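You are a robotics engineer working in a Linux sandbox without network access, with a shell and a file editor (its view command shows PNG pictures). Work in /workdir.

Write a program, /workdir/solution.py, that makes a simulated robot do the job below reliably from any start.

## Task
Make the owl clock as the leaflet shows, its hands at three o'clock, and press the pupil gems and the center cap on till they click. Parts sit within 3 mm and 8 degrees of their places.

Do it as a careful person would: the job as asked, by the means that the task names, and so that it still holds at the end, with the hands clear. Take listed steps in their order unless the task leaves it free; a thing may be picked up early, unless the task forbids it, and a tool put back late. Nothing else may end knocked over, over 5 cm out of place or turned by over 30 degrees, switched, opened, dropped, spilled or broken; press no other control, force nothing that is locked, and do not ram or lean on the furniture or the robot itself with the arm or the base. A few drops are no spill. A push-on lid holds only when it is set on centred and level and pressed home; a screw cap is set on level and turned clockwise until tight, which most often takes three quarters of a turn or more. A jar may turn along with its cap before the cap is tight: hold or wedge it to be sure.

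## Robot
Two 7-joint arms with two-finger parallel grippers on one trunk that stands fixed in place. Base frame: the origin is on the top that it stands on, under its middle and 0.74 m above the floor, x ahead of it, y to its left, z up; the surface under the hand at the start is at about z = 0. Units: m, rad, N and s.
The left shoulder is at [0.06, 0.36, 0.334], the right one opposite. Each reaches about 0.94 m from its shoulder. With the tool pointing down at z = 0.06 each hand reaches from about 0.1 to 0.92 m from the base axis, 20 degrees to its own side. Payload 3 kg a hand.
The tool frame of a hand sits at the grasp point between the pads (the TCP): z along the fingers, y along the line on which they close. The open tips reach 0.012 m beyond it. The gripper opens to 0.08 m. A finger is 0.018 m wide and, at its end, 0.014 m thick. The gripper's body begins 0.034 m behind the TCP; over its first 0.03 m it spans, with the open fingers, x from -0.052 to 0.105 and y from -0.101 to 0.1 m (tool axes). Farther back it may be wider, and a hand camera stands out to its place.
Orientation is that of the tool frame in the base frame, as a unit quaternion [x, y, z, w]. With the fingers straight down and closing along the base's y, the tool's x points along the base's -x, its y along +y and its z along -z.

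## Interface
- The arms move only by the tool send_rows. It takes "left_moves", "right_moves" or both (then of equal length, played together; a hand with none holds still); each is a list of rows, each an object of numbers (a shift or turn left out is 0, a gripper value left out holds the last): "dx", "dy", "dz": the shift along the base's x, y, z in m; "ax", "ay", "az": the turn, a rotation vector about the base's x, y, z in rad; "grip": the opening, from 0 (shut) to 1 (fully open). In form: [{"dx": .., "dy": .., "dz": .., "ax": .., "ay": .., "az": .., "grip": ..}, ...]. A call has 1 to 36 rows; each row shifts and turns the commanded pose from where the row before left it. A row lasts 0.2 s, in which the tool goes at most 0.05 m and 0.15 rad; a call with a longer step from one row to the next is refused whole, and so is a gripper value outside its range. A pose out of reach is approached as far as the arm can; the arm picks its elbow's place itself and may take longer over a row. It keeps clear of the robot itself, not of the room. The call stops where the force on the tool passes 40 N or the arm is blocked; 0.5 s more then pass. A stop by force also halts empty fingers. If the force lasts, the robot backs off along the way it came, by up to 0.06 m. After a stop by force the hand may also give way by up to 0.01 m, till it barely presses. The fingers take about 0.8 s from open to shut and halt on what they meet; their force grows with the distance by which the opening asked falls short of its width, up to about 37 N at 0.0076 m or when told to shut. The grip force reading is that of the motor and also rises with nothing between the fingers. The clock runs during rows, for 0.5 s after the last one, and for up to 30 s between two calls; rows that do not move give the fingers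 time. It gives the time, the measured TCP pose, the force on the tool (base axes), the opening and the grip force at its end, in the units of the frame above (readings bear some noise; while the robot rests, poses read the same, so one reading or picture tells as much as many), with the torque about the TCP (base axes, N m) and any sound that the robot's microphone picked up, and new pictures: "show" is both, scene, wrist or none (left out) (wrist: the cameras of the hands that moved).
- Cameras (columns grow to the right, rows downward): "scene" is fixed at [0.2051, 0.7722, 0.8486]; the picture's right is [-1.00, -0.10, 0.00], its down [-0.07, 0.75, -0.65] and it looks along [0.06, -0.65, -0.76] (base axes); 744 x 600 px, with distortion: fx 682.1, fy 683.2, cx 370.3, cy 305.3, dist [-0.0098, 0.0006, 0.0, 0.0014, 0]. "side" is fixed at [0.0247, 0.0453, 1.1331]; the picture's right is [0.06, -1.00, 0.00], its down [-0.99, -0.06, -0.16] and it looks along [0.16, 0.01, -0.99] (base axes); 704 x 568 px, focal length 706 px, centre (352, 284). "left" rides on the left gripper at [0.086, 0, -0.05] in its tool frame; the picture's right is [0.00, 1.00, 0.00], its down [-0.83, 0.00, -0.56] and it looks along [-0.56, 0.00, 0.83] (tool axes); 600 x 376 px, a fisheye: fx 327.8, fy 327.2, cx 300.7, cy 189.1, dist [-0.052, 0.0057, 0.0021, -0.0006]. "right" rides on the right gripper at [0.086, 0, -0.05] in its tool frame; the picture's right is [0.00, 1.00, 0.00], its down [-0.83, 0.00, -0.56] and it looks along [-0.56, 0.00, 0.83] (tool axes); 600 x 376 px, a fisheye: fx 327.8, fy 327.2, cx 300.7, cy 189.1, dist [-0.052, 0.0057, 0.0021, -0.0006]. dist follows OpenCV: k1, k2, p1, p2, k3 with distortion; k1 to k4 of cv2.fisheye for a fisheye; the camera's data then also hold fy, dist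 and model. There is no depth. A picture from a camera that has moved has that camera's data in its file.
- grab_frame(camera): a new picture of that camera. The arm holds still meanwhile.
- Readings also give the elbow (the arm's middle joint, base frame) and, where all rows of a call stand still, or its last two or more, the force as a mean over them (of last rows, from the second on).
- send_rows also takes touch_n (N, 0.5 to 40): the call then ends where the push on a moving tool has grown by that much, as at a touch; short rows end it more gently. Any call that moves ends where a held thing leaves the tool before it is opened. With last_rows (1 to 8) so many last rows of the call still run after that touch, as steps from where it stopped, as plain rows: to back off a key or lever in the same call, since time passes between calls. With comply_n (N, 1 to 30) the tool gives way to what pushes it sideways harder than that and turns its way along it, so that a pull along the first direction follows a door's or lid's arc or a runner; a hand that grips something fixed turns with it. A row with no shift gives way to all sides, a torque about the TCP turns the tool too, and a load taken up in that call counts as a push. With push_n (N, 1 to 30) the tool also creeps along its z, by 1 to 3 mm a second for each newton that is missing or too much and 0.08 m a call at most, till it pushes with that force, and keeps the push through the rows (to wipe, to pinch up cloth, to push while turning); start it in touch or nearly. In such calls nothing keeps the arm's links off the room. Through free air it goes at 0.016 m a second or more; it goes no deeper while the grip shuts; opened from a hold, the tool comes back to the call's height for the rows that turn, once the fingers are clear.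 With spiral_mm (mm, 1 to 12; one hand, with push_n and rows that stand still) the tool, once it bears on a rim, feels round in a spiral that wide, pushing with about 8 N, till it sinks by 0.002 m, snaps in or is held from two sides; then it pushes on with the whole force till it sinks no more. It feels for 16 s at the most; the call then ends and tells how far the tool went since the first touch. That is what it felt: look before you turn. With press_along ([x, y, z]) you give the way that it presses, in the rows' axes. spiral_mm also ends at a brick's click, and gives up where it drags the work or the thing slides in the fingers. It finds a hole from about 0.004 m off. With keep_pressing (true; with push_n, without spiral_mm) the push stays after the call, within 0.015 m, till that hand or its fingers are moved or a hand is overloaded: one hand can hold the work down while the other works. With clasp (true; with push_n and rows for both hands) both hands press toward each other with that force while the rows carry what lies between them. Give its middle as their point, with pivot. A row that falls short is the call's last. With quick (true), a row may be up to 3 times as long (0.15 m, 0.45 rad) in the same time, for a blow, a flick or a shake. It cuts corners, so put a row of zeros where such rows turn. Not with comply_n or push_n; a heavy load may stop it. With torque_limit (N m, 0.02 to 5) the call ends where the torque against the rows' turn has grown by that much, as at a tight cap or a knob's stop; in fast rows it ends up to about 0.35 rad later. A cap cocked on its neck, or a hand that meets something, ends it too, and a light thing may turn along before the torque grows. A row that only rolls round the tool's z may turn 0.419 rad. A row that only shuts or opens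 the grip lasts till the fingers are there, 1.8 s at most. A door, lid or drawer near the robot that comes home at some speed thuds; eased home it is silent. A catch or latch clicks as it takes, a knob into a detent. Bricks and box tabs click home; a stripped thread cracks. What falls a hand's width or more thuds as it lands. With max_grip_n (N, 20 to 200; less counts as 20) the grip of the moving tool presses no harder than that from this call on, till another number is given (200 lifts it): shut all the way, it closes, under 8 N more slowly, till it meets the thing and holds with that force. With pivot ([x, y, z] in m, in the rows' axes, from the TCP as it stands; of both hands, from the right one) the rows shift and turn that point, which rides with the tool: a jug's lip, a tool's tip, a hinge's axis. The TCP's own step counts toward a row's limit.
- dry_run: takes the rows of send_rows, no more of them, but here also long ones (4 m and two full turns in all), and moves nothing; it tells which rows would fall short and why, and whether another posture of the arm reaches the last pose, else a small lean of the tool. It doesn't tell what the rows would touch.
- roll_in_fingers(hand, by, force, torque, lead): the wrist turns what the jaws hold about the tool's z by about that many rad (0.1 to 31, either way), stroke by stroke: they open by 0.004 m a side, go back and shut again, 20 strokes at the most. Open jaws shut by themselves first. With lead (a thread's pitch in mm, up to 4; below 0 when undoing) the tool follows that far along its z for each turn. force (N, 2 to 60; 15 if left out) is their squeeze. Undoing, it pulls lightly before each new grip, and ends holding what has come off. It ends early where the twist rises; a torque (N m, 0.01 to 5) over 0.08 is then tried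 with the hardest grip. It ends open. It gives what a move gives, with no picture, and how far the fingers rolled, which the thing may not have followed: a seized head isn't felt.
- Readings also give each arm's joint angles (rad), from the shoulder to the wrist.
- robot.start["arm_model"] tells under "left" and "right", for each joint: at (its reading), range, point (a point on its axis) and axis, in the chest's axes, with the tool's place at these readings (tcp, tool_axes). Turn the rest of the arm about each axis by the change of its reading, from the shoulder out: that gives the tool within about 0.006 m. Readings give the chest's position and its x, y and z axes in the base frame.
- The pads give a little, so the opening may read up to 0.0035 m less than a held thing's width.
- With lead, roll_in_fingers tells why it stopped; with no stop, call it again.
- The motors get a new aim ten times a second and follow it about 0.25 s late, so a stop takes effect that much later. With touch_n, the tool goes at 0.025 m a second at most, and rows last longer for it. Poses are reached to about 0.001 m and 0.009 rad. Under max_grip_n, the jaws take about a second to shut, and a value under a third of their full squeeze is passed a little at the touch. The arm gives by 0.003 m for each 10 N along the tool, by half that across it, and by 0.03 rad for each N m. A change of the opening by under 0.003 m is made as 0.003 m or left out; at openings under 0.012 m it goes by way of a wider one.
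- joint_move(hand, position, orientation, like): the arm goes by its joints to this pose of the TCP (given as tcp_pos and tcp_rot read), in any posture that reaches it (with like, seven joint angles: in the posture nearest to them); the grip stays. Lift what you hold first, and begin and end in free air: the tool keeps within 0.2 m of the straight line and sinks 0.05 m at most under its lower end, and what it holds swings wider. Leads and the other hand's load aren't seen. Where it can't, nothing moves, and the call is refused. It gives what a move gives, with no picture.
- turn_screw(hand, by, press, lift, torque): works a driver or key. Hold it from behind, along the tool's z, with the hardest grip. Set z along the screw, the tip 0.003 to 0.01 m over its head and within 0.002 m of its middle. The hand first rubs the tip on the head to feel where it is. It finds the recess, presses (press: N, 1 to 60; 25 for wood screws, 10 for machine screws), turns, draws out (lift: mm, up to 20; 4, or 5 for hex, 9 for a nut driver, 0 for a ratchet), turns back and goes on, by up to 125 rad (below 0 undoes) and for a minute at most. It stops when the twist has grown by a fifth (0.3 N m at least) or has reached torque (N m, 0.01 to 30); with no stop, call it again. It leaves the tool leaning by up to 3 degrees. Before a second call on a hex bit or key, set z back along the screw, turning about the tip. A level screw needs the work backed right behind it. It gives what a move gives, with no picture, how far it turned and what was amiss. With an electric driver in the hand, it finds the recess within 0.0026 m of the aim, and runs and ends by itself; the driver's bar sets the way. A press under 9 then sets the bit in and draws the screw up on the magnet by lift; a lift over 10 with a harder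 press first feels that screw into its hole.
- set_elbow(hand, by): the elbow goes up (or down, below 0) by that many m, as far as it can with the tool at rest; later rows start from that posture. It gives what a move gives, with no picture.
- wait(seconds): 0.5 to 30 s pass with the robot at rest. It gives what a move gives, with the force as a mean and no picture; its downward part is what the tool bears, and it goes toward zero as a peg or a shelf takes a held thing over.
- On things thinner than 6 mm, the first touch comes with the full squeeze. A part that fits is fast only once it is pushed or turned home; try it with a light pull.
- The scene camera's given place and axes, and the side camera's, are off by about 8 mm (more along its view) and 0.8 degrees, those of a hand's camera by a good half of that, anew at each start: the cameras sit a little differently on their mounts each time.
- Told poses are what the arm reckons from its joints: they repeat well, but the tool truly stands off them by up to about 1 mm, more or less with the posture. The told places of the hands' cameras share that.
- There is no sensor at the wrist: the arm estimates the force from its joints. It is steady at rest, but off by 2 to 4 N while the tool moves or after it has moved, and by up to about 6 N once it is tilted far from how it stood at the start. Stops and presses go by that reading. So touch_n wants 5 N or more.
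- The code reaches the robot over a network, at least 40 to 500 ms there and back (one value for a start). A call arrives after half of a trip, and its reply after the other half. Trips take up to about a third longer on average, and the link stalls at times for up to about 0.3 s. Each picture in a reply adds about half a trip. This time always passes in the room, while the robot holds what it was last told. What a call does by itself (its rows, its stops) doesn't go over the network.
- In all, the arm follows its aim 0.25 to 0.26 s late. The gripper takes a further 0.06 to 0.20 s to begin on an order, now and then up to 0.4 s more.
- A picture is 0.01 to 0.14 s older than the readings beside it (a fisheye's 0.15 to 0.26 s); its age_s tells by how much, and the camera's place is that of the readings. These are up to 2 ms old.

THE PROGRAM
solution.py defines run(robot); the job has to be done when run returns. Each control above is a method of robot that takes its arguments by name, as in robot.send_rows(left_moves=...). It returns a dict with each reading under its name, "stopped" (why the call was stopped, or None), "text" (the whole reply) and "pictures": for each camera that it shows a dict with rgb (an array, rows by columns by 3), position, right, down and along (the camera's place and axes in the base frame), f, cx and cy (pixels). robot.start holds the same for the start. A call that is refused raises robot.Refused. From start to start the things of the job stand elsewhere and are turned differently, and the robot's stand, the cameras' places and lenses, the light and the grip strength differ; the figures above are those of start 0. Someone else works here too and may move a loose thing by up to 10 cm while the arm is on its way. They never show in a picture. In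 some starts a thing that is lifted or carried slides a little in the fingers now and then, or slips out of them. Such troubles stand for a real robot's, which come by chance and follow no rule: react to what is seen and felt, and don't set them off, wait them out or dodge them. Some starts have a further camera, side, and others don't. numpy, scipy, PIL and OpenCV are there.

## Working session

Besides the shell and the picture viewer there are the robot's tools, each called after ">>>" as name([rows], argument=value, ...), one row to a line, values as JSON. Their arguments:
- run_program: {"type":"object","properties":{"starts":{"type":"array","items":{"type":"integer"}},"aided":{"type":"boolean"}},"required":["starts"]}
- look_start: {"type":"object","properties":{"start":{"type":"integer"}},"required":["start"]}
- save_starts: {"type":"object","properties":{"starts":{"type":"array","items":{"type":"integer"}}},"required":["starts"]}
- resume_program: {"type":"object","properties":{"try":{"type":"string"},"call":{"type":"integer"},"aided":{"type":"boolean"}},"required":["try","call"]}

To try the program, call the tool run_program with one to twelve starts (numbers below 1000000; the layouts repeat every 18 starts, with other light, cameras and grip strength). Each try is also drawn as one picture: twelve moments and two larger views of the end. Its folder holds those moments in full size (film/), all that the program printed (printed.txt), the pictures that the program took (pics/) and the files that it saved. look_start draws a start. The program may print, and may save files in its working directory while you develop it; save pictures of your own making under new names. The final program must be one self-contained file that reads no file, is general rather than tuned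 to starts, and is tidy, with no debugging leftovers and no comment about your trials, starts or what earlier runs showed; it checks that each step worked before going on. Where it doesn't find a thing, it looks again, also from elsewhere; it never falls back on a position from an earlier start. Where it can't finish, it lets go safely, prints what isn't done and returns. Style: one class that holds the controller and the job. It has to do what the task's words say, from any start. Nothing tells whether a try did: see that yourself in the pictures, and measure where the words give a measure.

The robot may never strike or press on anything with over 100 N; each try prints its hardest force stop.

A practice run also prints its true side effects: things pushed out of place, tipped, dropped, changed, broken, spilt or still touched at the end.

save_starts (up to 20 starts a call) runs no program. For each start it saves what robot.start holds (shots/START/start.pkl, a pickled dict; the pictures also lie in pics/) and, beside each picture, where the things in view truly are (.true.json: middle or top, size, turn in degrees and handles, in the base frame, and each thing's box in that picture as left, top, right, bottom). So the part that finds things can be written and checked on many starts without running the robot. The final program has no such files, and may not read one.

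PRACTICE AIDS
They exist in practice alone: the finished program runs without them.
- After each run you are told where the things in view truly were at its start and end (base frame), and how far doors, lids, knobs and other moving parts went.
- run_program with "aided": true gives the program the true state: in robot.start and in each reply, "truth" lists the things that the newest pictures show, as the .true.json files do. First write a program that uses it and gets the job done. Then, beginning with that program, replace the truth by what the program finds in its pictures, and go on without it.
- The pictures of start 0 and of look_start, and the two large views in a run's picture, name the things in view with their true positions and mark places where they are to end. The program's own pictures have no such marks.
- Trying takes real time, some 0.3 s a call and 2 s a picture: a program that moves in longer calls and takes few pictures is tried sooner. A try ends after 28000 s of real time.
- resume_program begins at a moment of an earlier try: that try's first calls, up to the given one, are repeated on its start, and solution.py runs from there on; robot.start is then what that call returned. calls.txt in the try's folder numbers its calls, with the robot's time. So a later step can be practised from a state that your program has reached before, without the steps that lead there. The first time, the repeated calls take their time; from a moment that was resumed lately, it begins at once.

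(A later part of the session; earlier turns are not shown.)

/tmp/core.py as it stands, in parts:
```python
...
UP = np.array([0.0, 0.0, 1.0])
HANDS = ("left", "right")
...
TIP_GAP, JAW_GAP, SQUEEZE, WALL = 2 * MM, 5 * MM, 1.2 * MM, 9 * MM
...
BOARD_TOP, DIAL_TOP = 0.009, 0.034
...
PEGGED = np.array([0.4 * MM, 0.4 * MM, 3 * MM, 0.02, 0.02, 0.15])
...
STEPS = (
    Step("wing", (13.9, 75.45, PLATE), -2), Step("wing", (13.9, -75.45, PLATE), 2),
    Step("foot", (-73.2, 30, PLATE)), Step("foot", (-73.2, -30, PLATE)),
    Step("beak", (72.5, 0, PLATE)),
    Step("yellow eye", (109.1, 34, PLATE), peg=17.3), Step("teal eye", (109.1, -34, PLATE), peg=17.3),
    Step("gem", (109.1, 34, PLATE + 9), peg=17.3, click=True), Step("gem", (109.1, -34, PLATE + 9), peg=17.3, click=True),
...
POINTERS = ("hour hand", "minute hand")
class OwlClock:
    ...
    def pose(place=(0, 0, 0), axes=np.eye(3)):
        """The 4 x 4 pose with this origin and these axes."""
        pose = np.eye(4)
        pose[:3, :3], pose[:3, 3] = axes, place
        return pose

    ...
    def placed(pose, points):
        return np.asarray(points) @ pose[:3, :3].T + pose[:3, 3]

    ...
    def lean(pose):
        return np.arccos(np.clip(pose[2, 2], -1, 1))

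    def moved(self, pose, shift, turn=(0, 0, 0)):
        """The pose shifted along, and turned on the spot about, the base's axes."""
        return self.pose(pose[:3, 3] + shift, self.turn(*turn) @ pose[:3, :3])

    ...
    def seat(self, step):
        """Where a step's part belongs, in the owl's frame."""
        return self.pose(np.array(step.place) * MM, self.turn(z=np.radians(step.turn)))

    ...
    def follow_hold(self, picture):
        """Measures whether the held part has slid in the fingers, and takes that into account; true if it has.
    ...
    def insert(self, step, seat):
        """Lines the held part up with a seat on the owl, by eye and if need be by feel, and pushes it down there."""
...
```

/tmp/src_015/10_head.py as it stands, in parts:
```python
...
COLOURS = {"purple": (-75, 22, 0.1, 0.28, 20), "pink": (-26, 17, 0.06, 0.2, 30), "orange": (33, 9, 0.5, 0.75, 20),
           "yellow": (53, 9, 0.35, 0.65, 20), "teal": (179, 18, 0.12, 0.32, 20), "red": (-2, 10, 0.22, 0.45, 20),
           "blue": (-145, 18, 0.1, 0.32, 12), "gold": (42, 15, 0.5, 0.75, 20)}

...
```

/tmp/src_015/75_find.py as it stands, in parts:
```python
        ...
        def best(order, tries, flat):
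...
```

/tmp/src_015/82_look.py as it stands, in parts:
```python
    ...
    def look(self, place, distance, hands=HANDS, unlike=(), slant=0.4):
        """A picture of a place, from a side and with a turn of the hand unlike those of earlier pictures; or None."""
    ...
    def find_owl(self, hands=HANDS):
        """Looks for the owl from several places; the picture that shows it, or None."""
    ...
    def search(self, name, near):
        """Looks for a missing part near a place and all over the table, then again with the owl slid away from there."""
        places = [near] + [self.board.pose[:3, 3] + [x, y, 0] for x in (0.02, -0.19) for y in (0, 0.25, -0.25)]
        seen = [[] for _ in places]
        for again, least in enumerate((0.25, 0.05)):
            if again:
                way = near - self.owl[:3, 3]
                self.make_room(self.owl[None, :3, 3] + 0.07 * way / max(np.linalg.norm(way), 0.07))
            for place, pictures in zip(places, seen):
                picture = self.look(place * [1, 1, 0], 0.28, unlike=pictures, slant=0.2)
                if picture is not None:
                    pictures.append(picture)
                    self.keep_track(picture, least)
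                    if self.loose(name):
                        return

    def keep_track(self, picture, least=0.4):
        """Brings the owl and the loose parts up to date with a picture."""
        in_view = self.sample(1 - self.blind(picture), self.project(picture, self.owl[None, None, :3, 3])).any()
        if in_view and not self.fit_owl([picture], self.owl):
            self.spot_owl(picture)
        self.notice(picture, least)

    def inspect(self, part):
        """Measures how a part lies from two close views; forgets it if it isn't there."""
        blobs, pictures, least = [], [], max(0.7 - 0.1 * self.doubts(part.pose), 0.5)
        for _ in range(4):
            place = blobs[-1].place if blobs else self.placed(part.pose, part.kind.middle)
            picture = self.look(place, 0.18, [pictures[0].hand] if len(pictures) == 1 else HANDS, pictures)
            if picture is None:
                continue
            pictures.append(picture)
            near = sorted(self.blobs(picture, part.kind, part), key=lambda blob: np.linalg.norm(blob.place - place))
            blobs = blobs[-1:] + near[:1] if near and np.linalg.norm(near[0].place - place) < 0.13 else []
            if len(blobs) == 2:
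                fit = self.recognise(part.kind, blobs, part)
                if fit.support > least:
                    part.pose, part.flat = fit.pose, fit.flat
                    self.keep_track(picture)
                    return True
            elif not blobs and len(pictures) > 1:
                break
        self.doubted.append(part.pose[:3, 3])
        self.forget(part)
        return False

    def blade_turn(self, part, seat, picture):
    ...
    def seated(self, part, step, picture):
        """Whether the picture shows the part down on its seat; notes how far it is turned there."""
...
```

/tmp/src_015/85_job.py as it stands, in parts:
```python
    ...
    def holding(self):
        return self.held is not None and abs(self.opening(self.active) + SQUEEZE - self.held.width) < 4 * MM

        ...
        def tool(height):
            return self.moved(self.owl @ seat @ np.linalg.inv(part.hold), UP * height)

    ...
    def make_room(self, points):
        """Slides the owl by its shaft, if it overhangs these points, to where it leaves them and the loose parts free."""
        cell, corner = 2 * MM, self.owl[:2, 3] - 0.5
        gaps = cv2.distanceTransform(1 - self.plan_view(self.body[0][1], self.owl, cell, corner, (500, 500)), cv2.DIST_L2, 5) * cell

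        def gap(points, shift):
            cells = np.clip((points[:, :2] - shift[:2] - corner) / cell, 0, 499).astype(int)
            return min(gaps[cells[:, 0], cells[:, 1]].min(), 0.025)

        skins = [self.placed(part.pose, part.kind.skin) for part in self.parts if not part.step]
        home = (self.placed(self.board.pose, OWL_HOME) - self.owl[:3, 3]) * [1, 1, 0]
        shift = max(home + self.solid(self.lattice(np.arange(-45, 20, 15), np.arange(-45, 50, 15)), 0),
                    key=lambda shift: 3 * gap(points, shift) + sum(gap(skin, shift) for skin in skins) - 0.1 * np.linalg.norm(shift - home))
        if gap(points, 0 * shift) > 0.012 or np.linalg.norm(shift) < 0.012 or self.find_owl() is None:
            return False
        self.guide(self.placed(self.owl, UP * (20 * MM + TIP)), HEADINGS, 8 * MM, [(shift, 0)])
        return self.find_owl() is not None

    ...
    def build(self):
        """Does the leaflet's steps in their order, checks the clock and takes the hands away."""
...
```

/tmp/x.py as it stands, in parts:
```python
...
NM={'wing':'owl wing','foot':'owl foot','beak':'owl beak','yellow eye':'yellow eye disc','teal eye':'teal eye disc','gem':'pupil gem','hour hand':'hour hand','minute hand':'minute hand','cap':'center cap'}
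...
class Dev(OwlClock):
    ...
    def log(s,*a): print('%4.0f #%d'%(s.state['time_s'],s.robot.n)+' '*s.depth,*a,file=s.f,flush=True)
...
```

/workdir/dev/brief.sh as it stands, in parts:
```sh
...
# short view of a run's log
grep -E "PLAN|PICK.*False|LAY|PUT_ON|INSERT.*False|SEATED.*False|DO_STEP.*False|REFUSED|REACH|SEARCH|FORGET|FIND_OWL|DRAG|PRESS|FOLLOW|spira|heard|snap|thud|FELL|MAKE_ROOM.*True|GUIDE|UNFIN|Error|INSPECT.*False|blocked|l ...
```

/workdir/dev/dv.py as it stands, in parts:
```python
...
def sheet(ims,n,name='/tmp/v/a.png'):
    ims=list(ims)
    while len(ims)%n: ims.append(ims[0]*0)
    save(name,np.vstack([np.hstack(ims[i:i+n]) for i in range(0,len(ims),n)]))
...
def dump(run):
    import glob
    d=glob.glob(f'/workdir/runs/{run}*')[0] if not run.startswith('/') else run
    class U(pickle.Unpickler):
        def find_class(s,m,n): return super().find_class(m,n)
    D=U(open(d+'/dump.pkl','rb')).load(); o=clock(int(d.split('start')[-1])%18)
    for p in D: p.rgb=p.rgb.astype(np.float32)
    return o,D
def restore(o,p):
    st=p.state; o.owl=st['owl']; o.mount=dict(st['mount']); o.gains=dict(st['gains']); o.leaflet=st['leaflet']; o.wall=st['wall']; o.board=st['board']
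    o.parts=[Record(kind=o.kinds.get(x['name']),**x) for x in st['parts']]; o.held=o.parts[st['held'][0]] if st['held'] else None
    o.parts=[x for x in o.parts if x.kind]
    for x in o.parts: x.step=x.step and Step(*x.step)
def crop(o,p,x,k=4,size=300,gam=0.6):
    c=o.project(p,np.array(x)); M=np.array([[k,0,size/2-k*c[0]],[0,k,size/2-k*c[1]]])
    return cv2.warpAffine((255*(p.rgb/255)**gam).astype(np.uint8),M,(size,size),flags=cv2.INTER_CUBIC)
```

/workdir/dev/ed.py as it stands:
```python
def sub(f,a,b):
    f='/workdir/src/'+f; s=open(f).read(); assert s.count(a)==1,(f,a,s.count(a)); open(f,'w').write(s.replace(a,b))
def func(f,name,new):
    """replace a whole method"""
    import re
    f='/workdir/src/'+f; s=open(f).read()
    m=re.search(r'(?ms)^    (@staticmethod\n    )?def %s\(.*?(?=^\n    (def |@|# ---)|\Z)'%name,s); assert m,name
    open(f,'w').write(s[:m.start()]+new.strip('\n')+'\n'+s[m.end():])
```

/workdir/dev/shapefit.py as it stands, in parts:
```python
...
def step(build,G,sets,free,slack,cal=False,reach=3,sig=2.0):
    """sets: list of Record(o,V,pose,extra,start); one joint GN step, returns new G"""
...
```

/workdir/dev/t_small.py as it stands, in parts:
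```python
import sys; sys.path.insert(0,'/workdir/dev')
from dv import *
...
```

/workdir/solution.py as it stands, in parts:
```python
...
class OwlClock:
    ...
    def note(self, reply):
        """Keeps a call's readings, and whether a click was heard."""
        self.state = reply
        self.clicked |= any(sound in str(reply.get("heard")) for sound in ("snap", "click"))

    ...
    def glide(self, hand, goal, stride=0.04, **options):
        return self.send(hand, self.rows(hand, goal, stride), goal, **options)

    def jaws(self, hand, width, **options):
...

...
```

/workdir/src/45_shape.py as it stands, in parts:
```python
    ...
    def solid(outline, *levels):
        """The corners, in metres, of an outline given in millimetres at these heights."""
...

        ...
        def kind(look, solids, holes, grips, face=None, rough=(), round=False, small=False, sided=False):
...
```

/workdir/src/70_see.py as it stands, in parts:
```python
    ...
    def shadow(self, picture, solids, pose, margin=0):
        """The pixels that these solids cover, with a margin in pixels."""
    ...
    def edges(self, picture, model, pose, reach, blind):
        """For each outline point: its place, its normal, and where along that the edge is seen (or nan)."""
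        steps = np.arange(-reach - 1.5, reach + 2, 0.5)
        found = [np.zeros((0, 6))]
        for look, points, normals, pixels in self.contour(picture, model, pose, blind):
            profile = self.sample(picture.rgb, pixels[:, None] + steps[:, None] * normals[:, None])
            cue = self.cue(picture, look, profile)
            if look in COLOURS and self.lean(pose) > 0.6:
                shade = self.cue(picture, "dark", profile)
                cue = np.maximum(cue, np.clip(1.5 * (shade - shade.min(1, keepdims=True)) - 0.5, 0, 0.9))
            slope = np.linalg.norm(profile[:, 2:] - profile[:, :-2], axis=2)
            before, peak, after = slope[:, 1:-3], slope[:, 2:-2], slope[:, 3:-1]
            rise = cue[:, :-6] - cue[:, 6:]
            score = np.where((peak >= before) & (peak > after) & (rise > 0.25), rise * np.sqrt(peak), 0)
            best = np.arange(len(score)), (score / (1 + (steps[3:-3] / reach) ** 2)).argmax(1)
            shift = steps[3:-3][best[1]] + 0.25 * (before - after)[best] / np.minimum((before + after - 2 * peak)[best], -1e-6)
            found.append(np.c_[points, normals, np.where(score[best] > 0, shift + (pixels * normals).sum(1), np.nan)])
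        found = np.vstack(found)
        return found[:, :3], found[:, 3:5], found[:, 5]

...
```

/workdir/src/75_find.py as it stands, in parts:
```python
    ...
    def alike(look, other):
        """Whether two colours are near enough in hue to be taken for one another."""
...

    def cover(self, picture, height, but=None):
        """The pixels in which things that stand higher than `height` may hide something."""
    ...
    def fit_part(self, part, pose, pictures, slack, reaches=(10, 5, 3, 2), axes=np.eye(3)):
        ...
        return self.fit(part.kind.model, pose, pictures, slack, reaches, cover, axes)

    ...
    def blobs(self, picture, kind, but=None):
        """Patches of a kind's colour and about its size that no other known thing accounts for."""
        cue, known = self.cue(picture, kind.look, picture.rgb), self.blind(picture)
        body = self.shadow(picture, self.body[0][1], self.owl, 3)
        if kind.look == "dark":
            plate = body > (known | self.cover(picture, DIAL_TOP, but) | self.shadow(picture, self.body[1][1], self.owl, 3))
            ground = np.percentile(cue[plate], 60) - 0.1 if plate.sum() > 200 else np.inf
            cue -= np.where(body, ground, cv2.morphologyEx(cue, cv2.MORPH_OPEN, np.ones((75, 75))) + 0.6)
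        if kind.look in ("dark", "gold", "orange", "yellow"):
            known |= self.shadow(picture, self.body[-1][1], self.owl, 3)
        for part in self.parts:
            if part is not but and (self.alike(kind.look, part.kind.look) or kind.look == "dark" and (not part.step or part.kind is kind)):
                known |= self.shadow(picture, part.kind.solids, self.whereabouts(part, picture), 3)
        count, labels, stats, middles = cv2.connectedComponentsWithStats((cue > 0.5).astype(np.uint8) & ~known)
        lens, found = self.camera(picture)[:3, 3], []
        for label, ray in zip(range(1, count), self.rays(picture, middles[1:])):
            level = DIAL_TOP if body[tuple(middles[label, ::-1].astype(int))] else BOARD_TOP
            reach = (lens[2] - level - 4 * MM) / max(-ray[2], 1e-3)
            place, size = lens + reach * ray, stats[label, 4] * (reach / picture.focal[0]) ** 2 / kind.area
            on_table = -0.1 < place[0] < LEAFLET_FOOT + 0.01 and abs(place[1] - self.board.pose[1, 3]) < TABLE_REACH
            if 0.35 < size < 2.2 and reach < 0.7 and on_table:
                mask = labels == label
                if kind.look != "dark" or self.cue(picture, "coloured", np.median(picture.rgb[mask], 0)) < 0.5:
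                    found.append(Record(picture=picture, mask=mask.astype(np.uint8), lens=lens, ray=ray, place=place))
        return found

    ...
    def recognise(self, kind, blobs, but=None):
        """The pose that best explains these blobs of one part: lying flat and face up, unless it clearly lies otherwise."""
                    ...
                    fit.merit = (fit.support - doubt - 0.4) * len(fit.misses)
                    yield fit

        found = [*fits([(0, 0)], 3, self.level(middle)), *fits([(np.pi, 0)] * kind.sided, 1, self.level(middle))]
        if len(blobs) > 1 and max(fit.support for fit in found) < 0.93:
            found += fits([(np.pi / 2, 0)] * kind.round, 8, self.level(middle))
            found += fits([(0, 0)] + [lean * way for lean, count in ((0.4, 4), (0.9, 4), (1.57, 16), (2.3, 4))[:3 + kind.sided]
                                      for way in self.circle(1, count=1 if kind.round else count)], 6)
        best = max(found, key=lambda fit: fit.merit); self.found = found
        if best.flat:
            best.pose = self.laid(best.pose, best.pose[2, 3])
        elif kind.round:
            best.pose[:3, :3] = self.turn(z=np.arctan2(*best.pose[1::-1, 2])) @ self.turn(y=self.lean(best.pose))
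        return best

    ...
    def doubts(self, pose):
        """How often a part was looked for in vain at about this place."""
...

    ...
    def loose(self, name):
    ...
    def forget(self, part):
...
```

```bash
cd /workdir && cat > /tmp/e.py <<'EOF'
import sys; sys.path.insert(0,'/workdir/dev')
from ed import *
sub('10_head.py','"gold": (42, 15, 0.5, 0.75, 20)','"gold": (40, 18, 0.3, 0.9, 20)')
sub('70_see.py','if look in COLOURS and self.lean(pose) > 0.6:','if look in COLOURS and abs(pose[2, 2]) < 0.82:')
EOF
python3 /tmp/e.py; python3 dev/t_small.py; cat dev/t_slide.py | head -30
```

```text
014_start24 cap 177 true 87 found 90 s0.93 merit 51 rival 18
014_start24 cap 184 true 90 found 90 s0.94 merit 52 rival 22
014_start24 cap 190 true 90 found 90 s0.95 merit 54 rival 12
014_start24 cap 203 true 90 found 90 s0.92 merit 49 rival 12
014_start24 cap 210 true 90 found 90 s0.95 merit 52 rival 17
014_start24 cap 217 true 90 found 90 s0.98 merit 55 rival 20
014_start24 cap 223 true 90 found 90 s0.98 merit 56 rival 32
014_start24 cap 230 true 87 found 90 s0.84 merit 41 rival 13
014_start24 cap 246 true 90 found 90 s0.95 merit 53 rival 17
015_start44 cap 146 true 0 found 0 s0.92 merit 48 rival 37
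/017_start3 gem 79 true 86 found 84 s0.92 merit 40 rival 24
/017_start3 gem 180 blobs 1
/017_start7 gem 123 true 180 found 180 s0.94 merit 74 rival 59
gem [0.92 0.97 0.99 1.  ]
cap [0.84 0.91 0.95 0.98]
# true motion of the held part in the tool frame against what the program believed
import sys,glob,re; sys.path.insert(0,'/workdir/dev')
from dv import *
NM={'wing':'owl wing','foot':'owl foot','beak':'owl beak','yellow eye':'yellow eye disc','teal eye':'teal eye disc','gem':'pupil gem','hour hand':'hour hand','minute hand':'minute hand','cap':'center cap'}
tot=0
for run in sorted(sum([glob.glob('/workdir/runs/'+g) for g in sys.argv[1:]],[])):
    o,D=dump(run); log=open(run+'/log.txt').read()
    last=None
    for k,p in enumerate(D):
        st=p.state
        name=st['parts'][st['held'][0]]['name'] if st['held'] else (D[k+1].state['parts'][D[k+1].state['held'][0]]['name'] if k+1<len(D) and D[k+1].state['held'] and p.by=='pick' else None)
        if name is None or not p.truth: last=None; continue
        T=[t for t in p.truth if t['name']==NM[name]]
        if not T: continue
        t=min(T,key=lambda t:np.linalg.norm(t['centre']-p.tool[:3,3]))
        c=(np.array(t['centre'])-p.tool[:3,3])@p.tool[:3,:3]*1e3
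        yaw=(t['yaw']-np.degrees(o.heading(p.tool)))%360
        if last is not None:
            tot+=1
            said='FOLLOW_HOLD pic%d ->'%k in log
            d=c-last[0]; dy=(yaw-last[1]+180)%360-180
            if said or np.linalg.norm(d)>2 or abs(dy)>4 and name not in('gem','cap'):
                m=re.search(r'follow_hold \w+ \[%d\] (.*)'%k,log)
                print(run[-11:],k,name,p.by,'true',d.round(1),'yaw %.0f tilt %s->%s'%(dy,last[2],t['tilt']),'SAID' if said else '-',re.sub(' +',' ',m.group(1)) if m else '')
        last=c,yaw,t['tilt']
print(tot)
```

```bash
cd /workdir && cat > /tmp/e.py <<'EOF'
import sys; sys.path.insert(0,'/workdir/dev')
from ed import *
sub('75_find.py','''            plate = body > (known |''','''            known |= body > self.shadow(picture, self.body[0][1], self.moved(self.owl, UP * WALL))
            plate = body > (known |''')
func('82_look.py','inspect','''
    def inspect(self, part):
        """Measures how a part lies from two close views; forgets it if it isn't there."""
        blobs, pictures, least = [], [], max(0.7 - 0.1 * self.doubts(part.pose), 0.5)
        place = np.minimum(self.placed(part.pose, part.kind.middle), [1, 1, DIAL_TOP])
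        for turn in range(5):
            picture = self.look(place, 0.18, [pictures[0].hand] if len(pictures) == 1 else HANDS, pictures)
            pictures += filter(None, [picture])
            near = [blob for blob in self.blobs(picture, part.kind, part) if np.linalg.norm(blob.place - place) < 0.13] if picture else []
            if near:
                blobs.append(min(near, key=lambda blob: np.linalg.norm(blob.place - place)))
                place = blobs[-1].place
                fit = self.recognise(part.kind, blobs[-2:], part)
                if len(blobs) > 1 and fit.support > least:
                    part.pose, part.flat = fit.pose, fit.flat
                    self.keep_track(picture)
                    return True
            elif turn > len(blobs):
                break
        self.doubted.append(part.pose[:3, 3])
        self.forget(part)
        return False
''')
EOF
python3 /tmp/e.py
cat > /tmp/t1.py <<'EOF'
import sys,glob; sys.path.insert(0,'/workdir/dev')
from dv import *
N=0; F=[]; H=[0,0]; Sd=[]
for d in sorted(glob.glob('/workdir/runs/'+sys.argv[1])):
    o,D=dump(d); k=o.kinds['gem']
    for n,p in enumerate(D):
        if p.state['board'] is None: continue
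        restore(o,p)
        if o.held is not None and o.held.name=='cap' and p.by in('insert','lay'): H[int(o.follow_hold(p))]+=1
        if p.by=='confirm' and o.loose('cap') and sum(1 for x in o.parts if x.step)==11:
            c=o.loose('cap')[0]; c.fast=True; r=o.seated(c,STEPS[-1],p); Sd.append((r,round(o.fit_part(c,o.owl@o.seat(STEPS[-1]),[p],PEGGED,(6,3,2)).support,2)))
        if p.by!='look' or n%2 or o.held: continue
        N+=1; G=[np.array(t['centre']) for t in p.truth if 'gem' in t['name']]
        for b in o.blobs(p,k):
            if all(np.linalg.norm(b.place-g)>.02 for g in G):
                f=o.recognise(k,[b]); F.append((d[-7:],n,b.place[2]>.03,round(f.support,2)))
print(N,'on owl',[f[:2]+f[3:] for f in F if f[2] and f[3]>.3],sum(f[2] for f in F),'elsewhere',sorted(f[3] for f in F if not f[2])[-8:],sum(not f[2] for f in F)); print('cap slides',H,Sd)
EOF
(python3 /tmp/t1.py '014*' > /tmp/o1 &  python3 /tmp/t1.py '015*' > /tmp/o2; wait); cat /tmp/o1 /tmp/o2 | sed 's/np.float64//g; s/np.True_/T/g'
```

```text
253 on owl [('start18', 66, (0.52)), ('start18', 102, (0.5)), ('start18', 110, (0.58)), ('start18', 110, (0.53)), ('start18', 112, (0.5)), ('start18', 120, (0.46)), ('start18', 120, (0.69)), ('start18', 120, (0.71)), ('start18', 122, (0.5)), ('start18', 122, (0.34)), ('start18', 122, (0.87)), ('start18', 130, (0.67)), ('start18', 130, (0.64)), ('start18', 132, (0.89)), ('start18', 132, (0.41)), ('start20', 56, (0.83)), ('start20', 56, (0.6)), ('start20', 110, (0.35)), ('start20', 110, (0.67)), ('start20', 120, (0.31)), ('start20', 120, (0.44)), ('start20', 122, (0.92)), ('start20', 130, (0.6)), ('start20', 132, (0.47)), ('start22', 84, (0.64)), ('start22', 112, (0.62)), ('start22', 120, (0.4)), ('start22', 120, (0.73)), ('start22', 130, (0.69)),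 ('start22', 130, (0.6)), ('start22', 132, (0.8)), ('start22', 140, (0.54)), ('start22', 158, (0.39)), ('start22', 158, (0.57)), ('start22', 160, (0.39)), ('start22', 160, (0.41)), ('start22', 162, (1.0)), ('start22', 164, (1.0)), ('start22', 166, (0.83)), ('start22', 166, (1.0)), ('start22', 166, (0.38)), ('start22', 170, (0.8)), ('start22', 174, (0.53)), ('start22', 178, (0.57)), ('start24', 4, (0.62)), ('start24', 28, (0.33)), ('start24', 98, (0.53)), ('start24', 100, (0.38)), ('start24', 108, (0.8)), ('start24', 118, (0.86)), ('start24', 136, (0.71)), ('start24', 136, (0.67)), ('start24', 152, (1.0)), ('start24', 162, (0.37)), ('start24', 172, (0.44)), ('start24', 172, (1.0)), ('start24', 172, (0.5)), ('start24', 172, (1.0)), ('start24', 176, (0.67)), ('start24', 178, (0.62)), ('start24', 178, (0.89)), ('start24', 178, (0.64)), ('start24', 184, (1.0)), ('start24', 190, (0.33)), ('start24', 198, (0.42)), ('start24', 224, (0.57)), ('start24', 244, (0.5)), ('start24', 246, (0.7)), ('start24', 256, (0.4)), ('start25', 58, (0.67)), ('start25', 58, (0.5)), ('start25', 84, (0.67)), ('start25', 94, (0.82)), ('start25', 118, (0.65)), ('start25', 118, (0.78)), ('start25', 128, (0.33)), ('start25', 128, (0.53)), ('start25', 128, (0.4)), ('start25', 130, (0.77)), ('start25', 130, (0.6)), ('start25', 138, (0.73)), ('start25', 138, (0.58)), ('start25', 138, (0.45)), ('start25', 140, (0.36)), ('start25', 140, (0.6)), ('start27', 54, (0.32)), ('start27', 54, (0.38)), ('start27', 54, (0.67)), ('start27', 58, (0.46)), ('start27', 64, (0.36)), ('start27', 64, (0.57)), ('start27', 68, (0.89)), ('start31', 30, (0.33)), ('start31', 118, (0.58)), ('start31', 118, (0.63)), ('start31', 120, (1.0)), ('start31', 120, (1.0)), ('start31', 128, (0.4)), ('start31', 128, (0.56)), ('start31', 130, (0.72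)), ('start31', 130, (0.71)), ('start31', 142, (0.33)), ('start31', 142, (0.37)), ('start32', 8, (0.42)), ('start32', 38, (0.42)), ('start32', 54, (0.7)), ('start32', 72, (0.56)), ('start32', 72, (0.5)), ('start32', 72, (0.55)), ('start32', 112, (0.5)), ('start32', 120, (0.56)), ('start32', 140, (0.33)), ('start32', 150, (0.5)), ('start34', 8, (0.64)), ('start34', 22, (0.33)), ('start34', 76, (0.69)), ('start34', 76, (0.73)), ('start34', 94, (0.67)), ('start34', 94, (0.83)), ('start34', 94, (0.64)), ('start34', 104, (0.5)), ('start34', 104, (0.53)), ('start34', 104, (0.52)), ('start34', 104, (0.38)), ('start34', 106, (0.59)), ('start34', 106, (0.62)), ('start34', 106, (0.41)), ('start34', 122, (0.67)), ('start34', 122, (0.87)), ('start34', 124, (0.89)), ('start34', 124, (1.0)), ('start34', 124, (0.6)), ('start34', 132, (0.5)), ('start34', 132, (1.0)), ('start34', 134, (0.4)), ('start34', 134, (0.46)), ('start34', 146, (0.75)), ('start34', 146, (0.59))] 251 elsewhere [(0.8), (0.85), (0.89), (0.9), (0.92), (0.92), (1.0), (1.0)] 417
cap slides [34, 1] [(T, (0.6)), (T, (0.72)), (np.False_, (0.0)), (np.False_, (0.02)), (T, (0.75)), (T, (0.65)), (T, (0.7)), (T, (0.62))]
227 on owl [('start22', 54, (0.35)), ('start22', 64, (1.0)), ('start22', 64, (1.0)), ('start22', 64, (1.0)), ('start22', 100, (0.82)), ('start22', 108, (0.38)), ('start22', 108, (0.5)), ('start22', 118, (1.0)), ('start22', 138, (0.36)), ('start22', 138, (0.5)), ('start24', 2, (0.68)), ('start24', 30, (0.55)), ('start24', 78, (1.0)), ('start24', 78, (0.88)), ('start24', 158, (0.32)), ('start24', 158, (0.47)), ('start27', 44, (0.83)), ('start27', 52, (0.36)), ('start27', 60, (1.0)), ('start27', 70, (0.75)), ('start27', 96, (0.8)), ('start27', 106, (0.78)), ('start27', 116, (0.86)), ('start27', 116, (0.55)), ('start27',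 122, (0.48)), ('start27', 128, (0.36)), ('start27', 128, (0.6)), ('start27', 144, (0.36)), ('start27', 144, (0.33)), ('start27', 146, (0.42)), ('start27', 148, (0.33)), ('start27', 150, (0.38)), ('start27', 152, (0.78)), ('start27', 160, (0.32)), ('start27', 162, (0.37)), ('start27', 166, (0.37)), ('start27', 168, (0.35)), ('start27', 172, (0.4)), ('start31', 30, (0.38)), ('start31', 118, (0.38)), ('start31', 118, (0.35)), ('start31', 120, (0.77)), ('start31', 120, (0.92)), ('start31', 128, (0.45)), ('start31', 128, (0.5)), ('start31', 130, (1.0)), ('start31', 140, (0.32)), ('start31', 140, (0.58)), ('start37', 22, (0.38)), ('start37', 64, (0.67)), ('start37', 64, (0.67)), ('start37', 64, (0.47)), ('start37', 82, (0.42)), ('start37', 100, (0.56)), ('start37', 100, (0.67)), ('start37', 100, (0.62)), ('start37', 118, (0.62)), ('start37', 118, (0.42)), ('start37', 126, (0.83)), ('start37', 134, (0.52)), ('start37', 134, (0.5)), ('start37', 144, (0.45)), ('start37', 144, (0.36)), ('start37', 146, (0.82)), ('start37', 154, (0.43)), ('start37', 156, (0.53)), ('start37', 156, (0.59)), ('start41', 84, (0.32)), ('start41', 92, (0.35)), ('start41', 102, (0.33)), ('start41', 110, (0.6)), ('start41', 120, (0.5)), ('start41', 120, (0.46)), ('start41', 128, (0.35)), ('start41', 140, (0.47)), ('start44', 60, (0.6)), ('start44', 76, (0.36)), ('start44', 76, (1.0)), ('start44', 128, (0.35)), ('start44', 128, (0.32)), ('start44', 146, (0.86)), ('start44', 146, (0.5)), ('start44', 156, (0.35)), ('start44', 156, (0.37)), ('start46', 22, (0.35)), ('start46', 32, (0.56)), ('start46', 60, (0.48)), ('start46', 106, (0.56)), ('start46', 116, (0.37)), ('start46', 126, (0.71)), ('start53', 52, (0.78)), ('start53', 60, (0.86)), ('start53', 60, (1.0)), ('start53', 70, (0.33)), ('start53', 96, (0.53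)), ('start53', 96, (0.75)), ('start53', 116, (0.77))] 205 elsewhere [(0.82), (0.83), (0.83), (0.9), (0.92), (0.92), (0.95), (1.0)] 353
cap slides [18, 0] [(T, (0.67)), (T, (0.66)), (T, (0.61)), (T, (0.72)), (T, (0.72)), (T, (0.65)), (T, (0.58)), (T, (0.6)), (T, (0.68))]
```

```bash
cd /workdir && cat > /tmp/e.py <<'EOF'
import sys; sys.path.insert(0,'/workdir/dev')
from ed import *
s=open('/workdir/src/75_find.py').read()
a=s.index('        if kind.look == "dark":\n            known |= body'); b=s.index('        if kind.look in ("dark", "gold"')
sub('75_find.py',s[a:b],'''        if kind.look == "dark":
            cue -= cv2.morphologyEx(cue, cv2.MORPH_OPEN, np.ones((75, 75))) + 0.6
            light = self.shadow(picture, self.body[1][1], self.owl)
            for part in self.parts:
                if part.step and not part.kind.small and part.step.name not in POINTERS:
                    light |= self.shadow(picture, [solid[solid[:, 2] > 0] for solid in part.kind.solids], part.pose)
            known |= self.cover(picture, -1, but) > cv2.erode(light, np.ones((5, 5)))
''')
sub('75_find.py','''            if part is not but and (self.alike(kind.look, part.kind.look) or kind.look == "dark" and (not part.step or part.kind is kind)):
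''','''            if part is not but and (self.alike(kind.look, part.kind.look) or kind.look == "dark" and part.kind.small):
''')
sub('75_find.py','''        if best.flat:
            best.pose = self.laid''','''        whole = sum(len(self.edges(picture, kind.model, best.pose, 2, 0 * picture.rim)[0]) for picture in pictures)
        best.support = min(best.support, best.points / (0.6 * whole + 1))
        if best.flat:
            best.pose = self.laid''')
EOF
python3 /tmp/e.py
cat > /tmp/t1.py <<'EOF'
import sys,glob; sys.path.insert(0,'/workdir/dev')
from dv import *
N=0; F=[]; ims=[]; T=[]
for d in sorted(glob.glob('/workdir/runs/'+sys.argv[1])):
    o,D=dump(d); k=o.kinds['gem']
    for n,p in enumerate(D):
        if p.state['board'] is None: continue
        restore(o,p)
        if p.by!='look' or n%2 or o.held: continue
        o.parts=[x for x in o.parts if x.step or x.name!='gem']
        N+=1; G=[np.array(t['centre']) for t in p.truth if 'gem' in t['name']]
        for b in o.blobs(p,k):
            f=o.recognise(k,[b])
            if all(np.linalg.norm(b.place-g)>.02 for g in G):
                F.append((b.place[2]>.03,f.support))
                if f.support>.55: ims.append(crop(o,p,b.place,2,150))
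            else: T.append(f.support)
F=np.array(F); print(N,[[int(((F[:,0]==w)&(F[:,1]>t)).sum()) for t in (0,.25,.4,.55,.7)] for w in (1,0)],'true',len(T),np.percentile(T,[1,5,10,50]))
if len(sys.argv)>2: sheet(ims[:42],7)
EOF
rm -f /tmp/v/a.png; (python3 /tmp/t1.py '014*' > /tmp/o1 &  python3 /tmp/t1.py '015*' 1 > /tmp/o2; wait); cat /tmp/o1 /tmp/o2
```

```text
253 [[54, 11, 3, 1, 0], [394, 173, 53, 18, 7]] true 172 [0.58 0.8  0.9  1.  ]
227 [[26, 0, 0, 0, 0], [337, 136, 46, 14, 5]] true 174 [0.53 0.79 0.94 1.  ]
```

View /tmp/v/a.png

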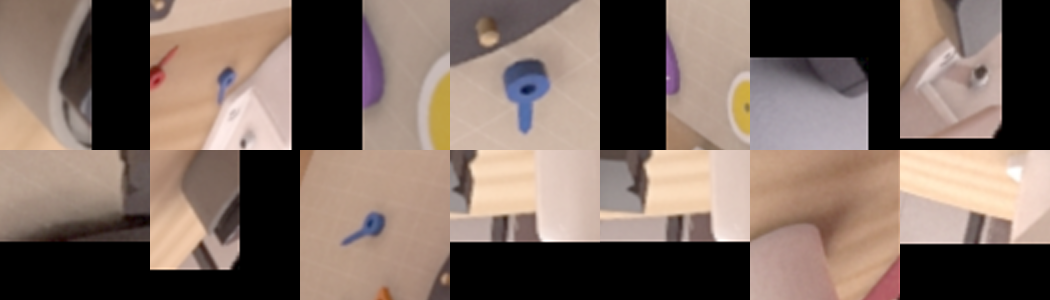

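```bash
cd /workdir && cat > /tmp/e.py <<'EOF'
import sys; sys.path.insert(0,'/workdir/dev')
from ed import *
sub('75_find.py','; self.found = found','')
sub('82_look.py','''                self.make_room(self.owl[None, :3, 3] + 0.07 * way / max(np.linalg.norm(way), 0.07))''',
'''                self.make_room((self.owl[None, :3, 3] + 0.07 * way / max(np.linalg.norm(way), 0.07)) * [1, 1, 0])''')
sub('85_job.py','''        if gap(points, 0 * shift) > 0.012 or np.linalg.norm(shift) < 0.012 or self.find_owl() is None:''',
'''        overhangs = gap(points, 0 * shift) < 0.012 and points[:, 2].min() < DIAL_TOP - WALL
        if not overhangs or np.linalg.norm(shift) < 0.012 or self.find_owl() is None:''')
EOF
python3 /tmp/e.py
sed -i 's/^            if r.get(.truth.): s.d.truth=r\[.truth.\]/&/' dev/log.py
cat > dev/slip.py <<'EOF'
# injects slip-outs while a part is carried
class Slip(Dev):
    count=None; drops=0; carried=None; busy=False
    def maybe(s,hand):
        if s.busy or s.held is None or not s.holding(): s.carried=s.carried if s.busy else None; return False
        if s.carried is None:
            if not hasattr(s,'rng'): s.rng=np.random.default_rng(int(abs(s.owl[1,3])*1e7)%100000); s.times={}
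            s.carried=s.held; n=s.times.get(s.held.name,0)
            s.count=s.rng.integers(1,7) if s.rng.random()<(0.6 if s.held.kind.sided else 0.25) and n<1 and s.drops<6 else -1
        s.count-=1
        if s.count!=-1 or s.tool(hand)[2,3]<0.05: s.count+=s.count==-1; return False
        s.busy=True; s.drops+=1; s.times[s.held.name]=s.times.get(s.held.name,0)+1
        T=s.aim[hand]; d=s.rng.normal(size=2); d*=s.rng.uniform(.003,.02)/np.linalg.norm(d)*(T[2,3]>.1)
        pitch=s.rng.uniform(.5,1.2) if T[2,3]>.1 and s.held.kind.sided and s.rng.random()<.6 else 0
        a=T[:3,1]*pitch
        if pitch: s.glide(hand,s.moved(T,0,a))
        rows=[dict(dx=d[0],dy=d[1]) for _ in range(3)]; rows[0]['grip']=(s.held.width+.008)/.08
        s.send(hand,rows); s.note(s.robot.wait(seconds=1))
        if pitch: s.glide(hand,s.moved(s.aim[hand],0,-a))
        if T[2,3]>.085: s.jaws(hand,0)
        else: s.glide(hand,s.moved(s.aim[hand],UP*.03)); s.jaws(hand,0)
        s.robot.grab_frame(camera='scene')
        s.log('SLIP',s.held.name,'at',T[:3,3]*1e3,'pitch %.1f'%pitch,[(t['centre'],t['tilt']) for t in s.truth or [] if t['name']==NM[s.held.name]])
        s.state=dict(s.state,stopped='the held thing left the tool'); s.busy=False
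        return True
    def send(s,hand,rows,goal=None,**k):
        if goal is not None and 'grip' not in rows[0] and sys._getframe(2).f_code.co_name!='let_go' and s.maybe(hand): return False
        return super().send(hand,rows,goal,**k)
    def hop(s,hand,*a):
        return False if s.maybe(hand) else super().hop(hand,*a)
def run(robot):
    d=Slip(robot)
    try: d.build()
    except Exception: traceback.print_exc(); d.log(traceback.format_exc())
    finally: pickle.dump(d.dump,open('dump.pkl','wb'))
EOF
cat dev/log.py dev/slip.py > /tmp/x.py; ./build.sh /tmp/x.py; python3 -c "import ast;ast.parse(open('solution.py').read())"; sed -i 's/PLAN|PICK/SLIP|PLAN|PICK/' dev/brief.sh; df -h /workdir | tail -1
```

```text
/dev/vda        252G  8.4G   73G  11% /
```

>>> run_program(starts=[21,26,29,39], aided=true)

```text
start 21: the program ran to its end; ended at 1323 s after 805 calls; force stops 0; side effects: none; picture: runs/018_start21/film.png
truly, at the start (base frame, m): owl clock body middle [0.325, -0.02, 0.036], turned -90.0 degrees; owl wing middle [0.288, 0.295, 0.014], turned 133.0 degrees; yellow eye disc middle [0.395, -0.177, 0.014], turned -85.0 degrees; owl foot middle [0.166, -0.074, 0.014], turned -21.0 degrees; owl wing middle [0.422, -0.324, 0.014], turned -171.0 degrees; teal eye disc middle [0.442, 0.173, 0.014], turned 99.0 degrees; owl foot middle [0.261, 0.212, 0.014], turned 134.0 degrees; owl beak middle [0.319, -0.17, 0.014], turned -70.0 degrees; hour hand middle [0.223, -0.14, 0.014], turned -108.0 degrees; minute hand middle [0.245, -0.309, 0.014], turned -13.0 degrees; pupil gem middle [0.29, 0.121, 0.016], turned -76.0 degrees; pupil gem middle [0.31, 0.18, 0.016], turned -90.0 degrees; center cap middle [0.375, -0.234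, 0.016], turned 45.0 degrees; owl clock leaflet middle [0.599, 0.059, 0.133], turned -90.0 degrees; beige project board middle [0.325, -0.02, 0.005], turned -90.0 degrees
truly, at the end (base frame, m): owl clock body middle [0.324, -0.017, 0.036], turned -90.0 degrees; owl wing middle [0.3, 0.059, 0.039], turned -93.0 degrees; yellow eye disc middle [0.399, 0.017, 0.039], turned -17.0 degrees; owl foot middle [0.213, 0.015, 0.039], turned -90.0 degrees; owl wing middle [0.299, -0.092, 0.039], turned -88.0 degrees; teal eye disc middle [0.398, -0.051, 0.039], turned 52.0 degrees; owl foot middle [0.212, -0.045, 0.039], turned -90.0 degrees; owl beak middle [0.361, -0.017, 0.039], turned -91.0 degrees; hour hand middle [0.289, -0.027, 0.04], turned 179.0 degrees; minute hand middle [0.307, -0.016, 0.049], turned -90.0 degrees; pupil gem middle [0.399, 0.017, 0.05], turned -150.0 degrees; pupil gem middle [0.398, -0.051, 0.05], turned -158.0 degrees; center cap middle [0.29, -0.016, 0.061], turned 10.0 degrees
The owl clock is made.

start 26: the program ran to its end; ended at 930 s after 713 calls; force stops 0; side effects: oc gem1 is still touched; picture: runs/018_start26/film.png
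truly, at the start (base frame, m): owl clock body middle [0.325, -0.02, 0.036], turned -90.0 degrees; owl wing middle [0.297, 0.316, 0.013], turned -12.0 degrees; yellow eye disc middle [0.4, -0.195, 0.014], turned -90.0 degrees; owl foot middle [0.129, 0.107, 0.005], turned -78.0 degrees; owl wing middle [0.347, -0.338, 0.014], turned 125.0 degrees; teal eye disc middle [0.414, 0.199, 0.014], turned -63.0 degrees; owl foot middle [0.208, 0.27, 0.014], turned 65.0 degrees; owl beak middle [0.465, -0.172, 0.014], turned 128.0 degrees; hour hand middle [0.152, -0.177, 0.01], turned 71.0 degrees; minute hand middle [0.163, -0.245, 0.013], turned -153.0 degrees; pupil gem middle [0.294, 0.116, 0.016], turned -169.0 degrees; pupil gem middle [0.278, 0.154, 0.016], turned -126.0 degrees; center cap middle [0.32, -0.225, 0.016], turned -90.0 degrees; owl clock leaflet middle [0.599, -0.025, 0.133], turned -90.0 degrees; beige project board middle [0.325, -0.02, 0.005], turned -90.0 degrees
truly, at the end (base frame, m): owl clock body middle [0.339, -0.047, 0.036], turned -83.0 degrees; owl wing middle [0.306, 0.025, 0.039], turned -85.0 degrees; yellow eye disc middle [0.409, -0.004, 0.039], turned -179.0 degrees; owl foot middle [0.225, -0.03, 0.039], turned -83.0 degrees; owl wing middle [0.324, -0.125, 0.039], turned -81.0 degrees; teal eye disc middle [0.418, -0.072, 0.039], turned -143.0 degrees; owl foot middle [0.232, -0.09, 0.039], turned -83.0 degrees; owl beak middle [0.376, -0.043, 0.039], turned -83.0 degrees; hour hand middle [0.152, -0.176, 0.01], turned 71.0 degrees; minute hand middle [0.163, -0.245, 0.013], turned -155.0 degrees; pupil gem middle [0.409, -0.004, 0.05], turned 136.0 degrees; pupil gem middle [0.418, -0.071, 0.051], turned 119.0 degrees; center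 cap middle [0.32, -0.225, 0.016], turned -90.0 degrees; beige project board middle [0.325, -0.02, 0.005], turned -90.0 degrees; owl clock leaflet middle [0.599, -0.025, 0.133], turned -90.0 degrees
Traceback (most recent call last):
  File "solution.py", line 1551, in run
    try: d.build()
         ~~~~~~~^^
  File "solution.py", line 1449, in build
    if not self.do_step(step):
           ~~~~~~~~~~~~^^^^^^
  File "solution.py", line 1506, in f
    s.depth+=1; r=base(s,*a,**k); s.depth-=1
                  ~~~~^^^^^^^^^^
  File "solution.py", line 1423, in do_step
    self.press(part, step)
    ~~~~~~~~~~^^^^^^^^^^^^
  File "solution.py", line 1506, in f
    s.depth+=1; r=base(s,*a,**k); s.depth-=1
                  ~~~~^^^^^^^^^^
  File "solution.py", line 1323, in press
    self.push(self.active, PUSH_FORCE + PRESS_FORCE)
    ~~~~~~~~~^^^^^^^^^^^^^^^^^^^^^^^^^^^^^^^^^^^^^^^
  File "solution.py", line 1170, in push
    self.send(hand, [{}] * 14, push_n=force, press_along=(-UP).tolist(), **options)
    ~~~~~~~~~^^^^^^^^^^^^^^^^^^^^^^^^^^^^^^^^^^^^^^^^^^^^^^^^^^^^^^^^^^^^^^^^^^^^^^
  File "solution.py", line 1546, in send
    return super().send(hand,rows,goal,**k)
           ~~~~~~~~~~~~^^^^^^^^^^^^^^^^^^^^
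  File "solution.py", line 1489, in send
    ok=super().send(hand,rows,goal,**k)
  File "solution.py", line 406, in send
    self.note(self.robot.send_rows(**{hand + "_moves": rows}, **options))
              ~~~~~~~~~~~~~~~~~~~~^^^^^^^^^^^^^^^^^^^^^^^^^^^^^^^^^^^^^^
  File "solution.py", line 1464, in call
    try: r=getattr(s.r,name)(**k)
           ~~~~~~~~~~~~~~~~~^^^^^
Refused: 32 is not a number from 1 to 30

start 29: the program ran to its end; ended at 144 s after 89 calls; force stops 0; side effects: none; picture: runs/018_start29/film.png
truly, at the start (base frame, m): owl clock body middle [0.325, -0.02, 0.036], turned -90.0 degrees; owl wing middle [0.294, 0.278, 0.014], turned 23.0 degrees; yellow eye disc middle [0.4, -0.195, 0.014], turned -90.0 degrees; owl foot middle [0.074, 0.162, 0.005], turned -37.0 degrees; owl wing middle [0.36, -0.325, 0.014], turned 68.0 degrees; teal eye disc middle [0.403, 0.125, 0.014], turned -87.0 degrees; owl foot middle [0.257, 0.186, 0.014], turned -146.0 degrees; owl beak middle [0.46, -0.188, 0.014], turned -92.0 degrees; hour hand middle [0.219, -0.15, 0.014], turned -177.0 degrees; minute hand middle [0.189, -0.25, 0.014], turned -43.0 degrees; pupil gem middle [0.31, 0.125, 0.016], turned -90.0 degrees; pupil gem middle [0.31, 0.18, 0.016], turned -90.0 degrees; center cap middle [0.328, -0.192, 0.016], turned -141.0 degrees; owl clock leaflet middle [0.595, -0.02, 0.133], turned -90.0 degrees; beige project board middle [0.325, -0.02, 0.005], turned -90.0 degrees
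truly, at the end (base frame, m): owl clock body middle [0.325, -0.02, 0.036], turned -90.0 degrees; owl wing middle [0.294, 0.278, 0.014], turned 23.0 degrees; yellow eye disc middle [0.4, -0.195, 0.014], turned -90.0 degrees; owl foot middle [0.074, 0.162, 0.005], turned -37.0 degrees; owl wing middle [0.36, -0.325, 0.014], turned 68.0 degrees; teal eye disc middle [0.403, 0.125, 0.014], turned -87.0 degrees; owl foot middle [0.257, 0.186, 0.014], turned -146.0 degrees; owl beak middle [0.46, -0.188, 0.014], turned -92.0 degrees; hour hand middle [0.219, -0.15, 0.014], turned -177.0 degrees; minute hand middle [0.189, -0.25, 0.014], turned -43.0 degrees; pupil gem middle [0.31, 0.125, 0.016], turned -90.0 degrees; pupil gem middle [0.31, 0.18, 0.016], turned -90.0 degrees; center cap middle [0.328, -0.192, 0.016], turned -141.0 degrees
Not done: wing, wing, foot, foot, beak, yellow eye, teal eye, gem, gem, hour hand, minute hand, cap

start 39: the program ran to its end; ended at 1064 s after 844 calls; force stops 0; side effects: none; picture: runs/018_start39/film.png
truly, at the start (base frame, m): owl clock body middle [0.325, -0.02, 0.036], turned -90.0 degrees; owl wing middle [0.288, 0.295, 0.014], turned 133.0 degrees; yellow eye disc middle [0.395, -0.177, 0.014], turned -85.0 degrees; owl foot middle [0.166, -0.074, 0.014], turned -21.0 degrees; owl wing middle [0.422, -0.324, 0.014], turned -171.0 degrees; teal eye disc middle [0.442, 0.173, 0.014], turned 99.0 degrees; owl foot middle [0.261, 0.212, 0.014], turned 134.0 degrees; owl beak middle [0.319, -0.17, 0.014], turned -70.0 degrees; hour hand middle [0.223, -0.14, 0.014], turned -108.0 degrees; minute hand middle [0.245, -0.309, 0.014], turned -13.0 degrees; pupil gem middle [0.29, 0.121, 0.016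], turned -76.0 degrees; pupil gem middle [0.31, 0.18, 0.016], turned -90.0 degrees; center cap middle [0.375, -0.234, 0.016], turned 45.0 degrees; owl clock leaflet middle [0.599, 0.059, 0.133], turned -90.0 degrees; beige project board middle [0.325, -0.02, 0.005], turned -90.0 degrees
truly, at the end (base frame, m): owl clock body middle [0.322, -0.018, 0.036], turned -90.0 degrees; owl wing middle [0.298, 0.058, 0.039], turned -92.0 degrees; yellow eye disc middle [0.397, 0.016, 0.039], turned -31.0 degrees; owl foot middle [0.211, 0.013, 0.039], turned -90.0 degrees; owl wing middle [0.297, -0.093, 0.039], turned -88.0 degrees; teal eye disc middle [0.396, -0.053, 0.039], turned 89.0 degrees; owl foot middle [0.211, -0.047, 0.039], turned -91.0 degrees; owl beak middle [0.359, -0.018, 0.039], turned -90.0 degrees; hour hand middle [0.288, -0.028, 0.04], turned 180.0 degrees; minute hand middle [0.305, -0.017, 0.049], turned -90.0 degrees; pupil gem middle [0.397, 0.016, 0.05], turned 148.0 degrees; pupil gem middle [0.396, -0.052, 0.05], turned -157.0 degrees; center cap middle [0.288, -0.018, 0.061], turned 20.0 degrees
The owl clock is made.
```

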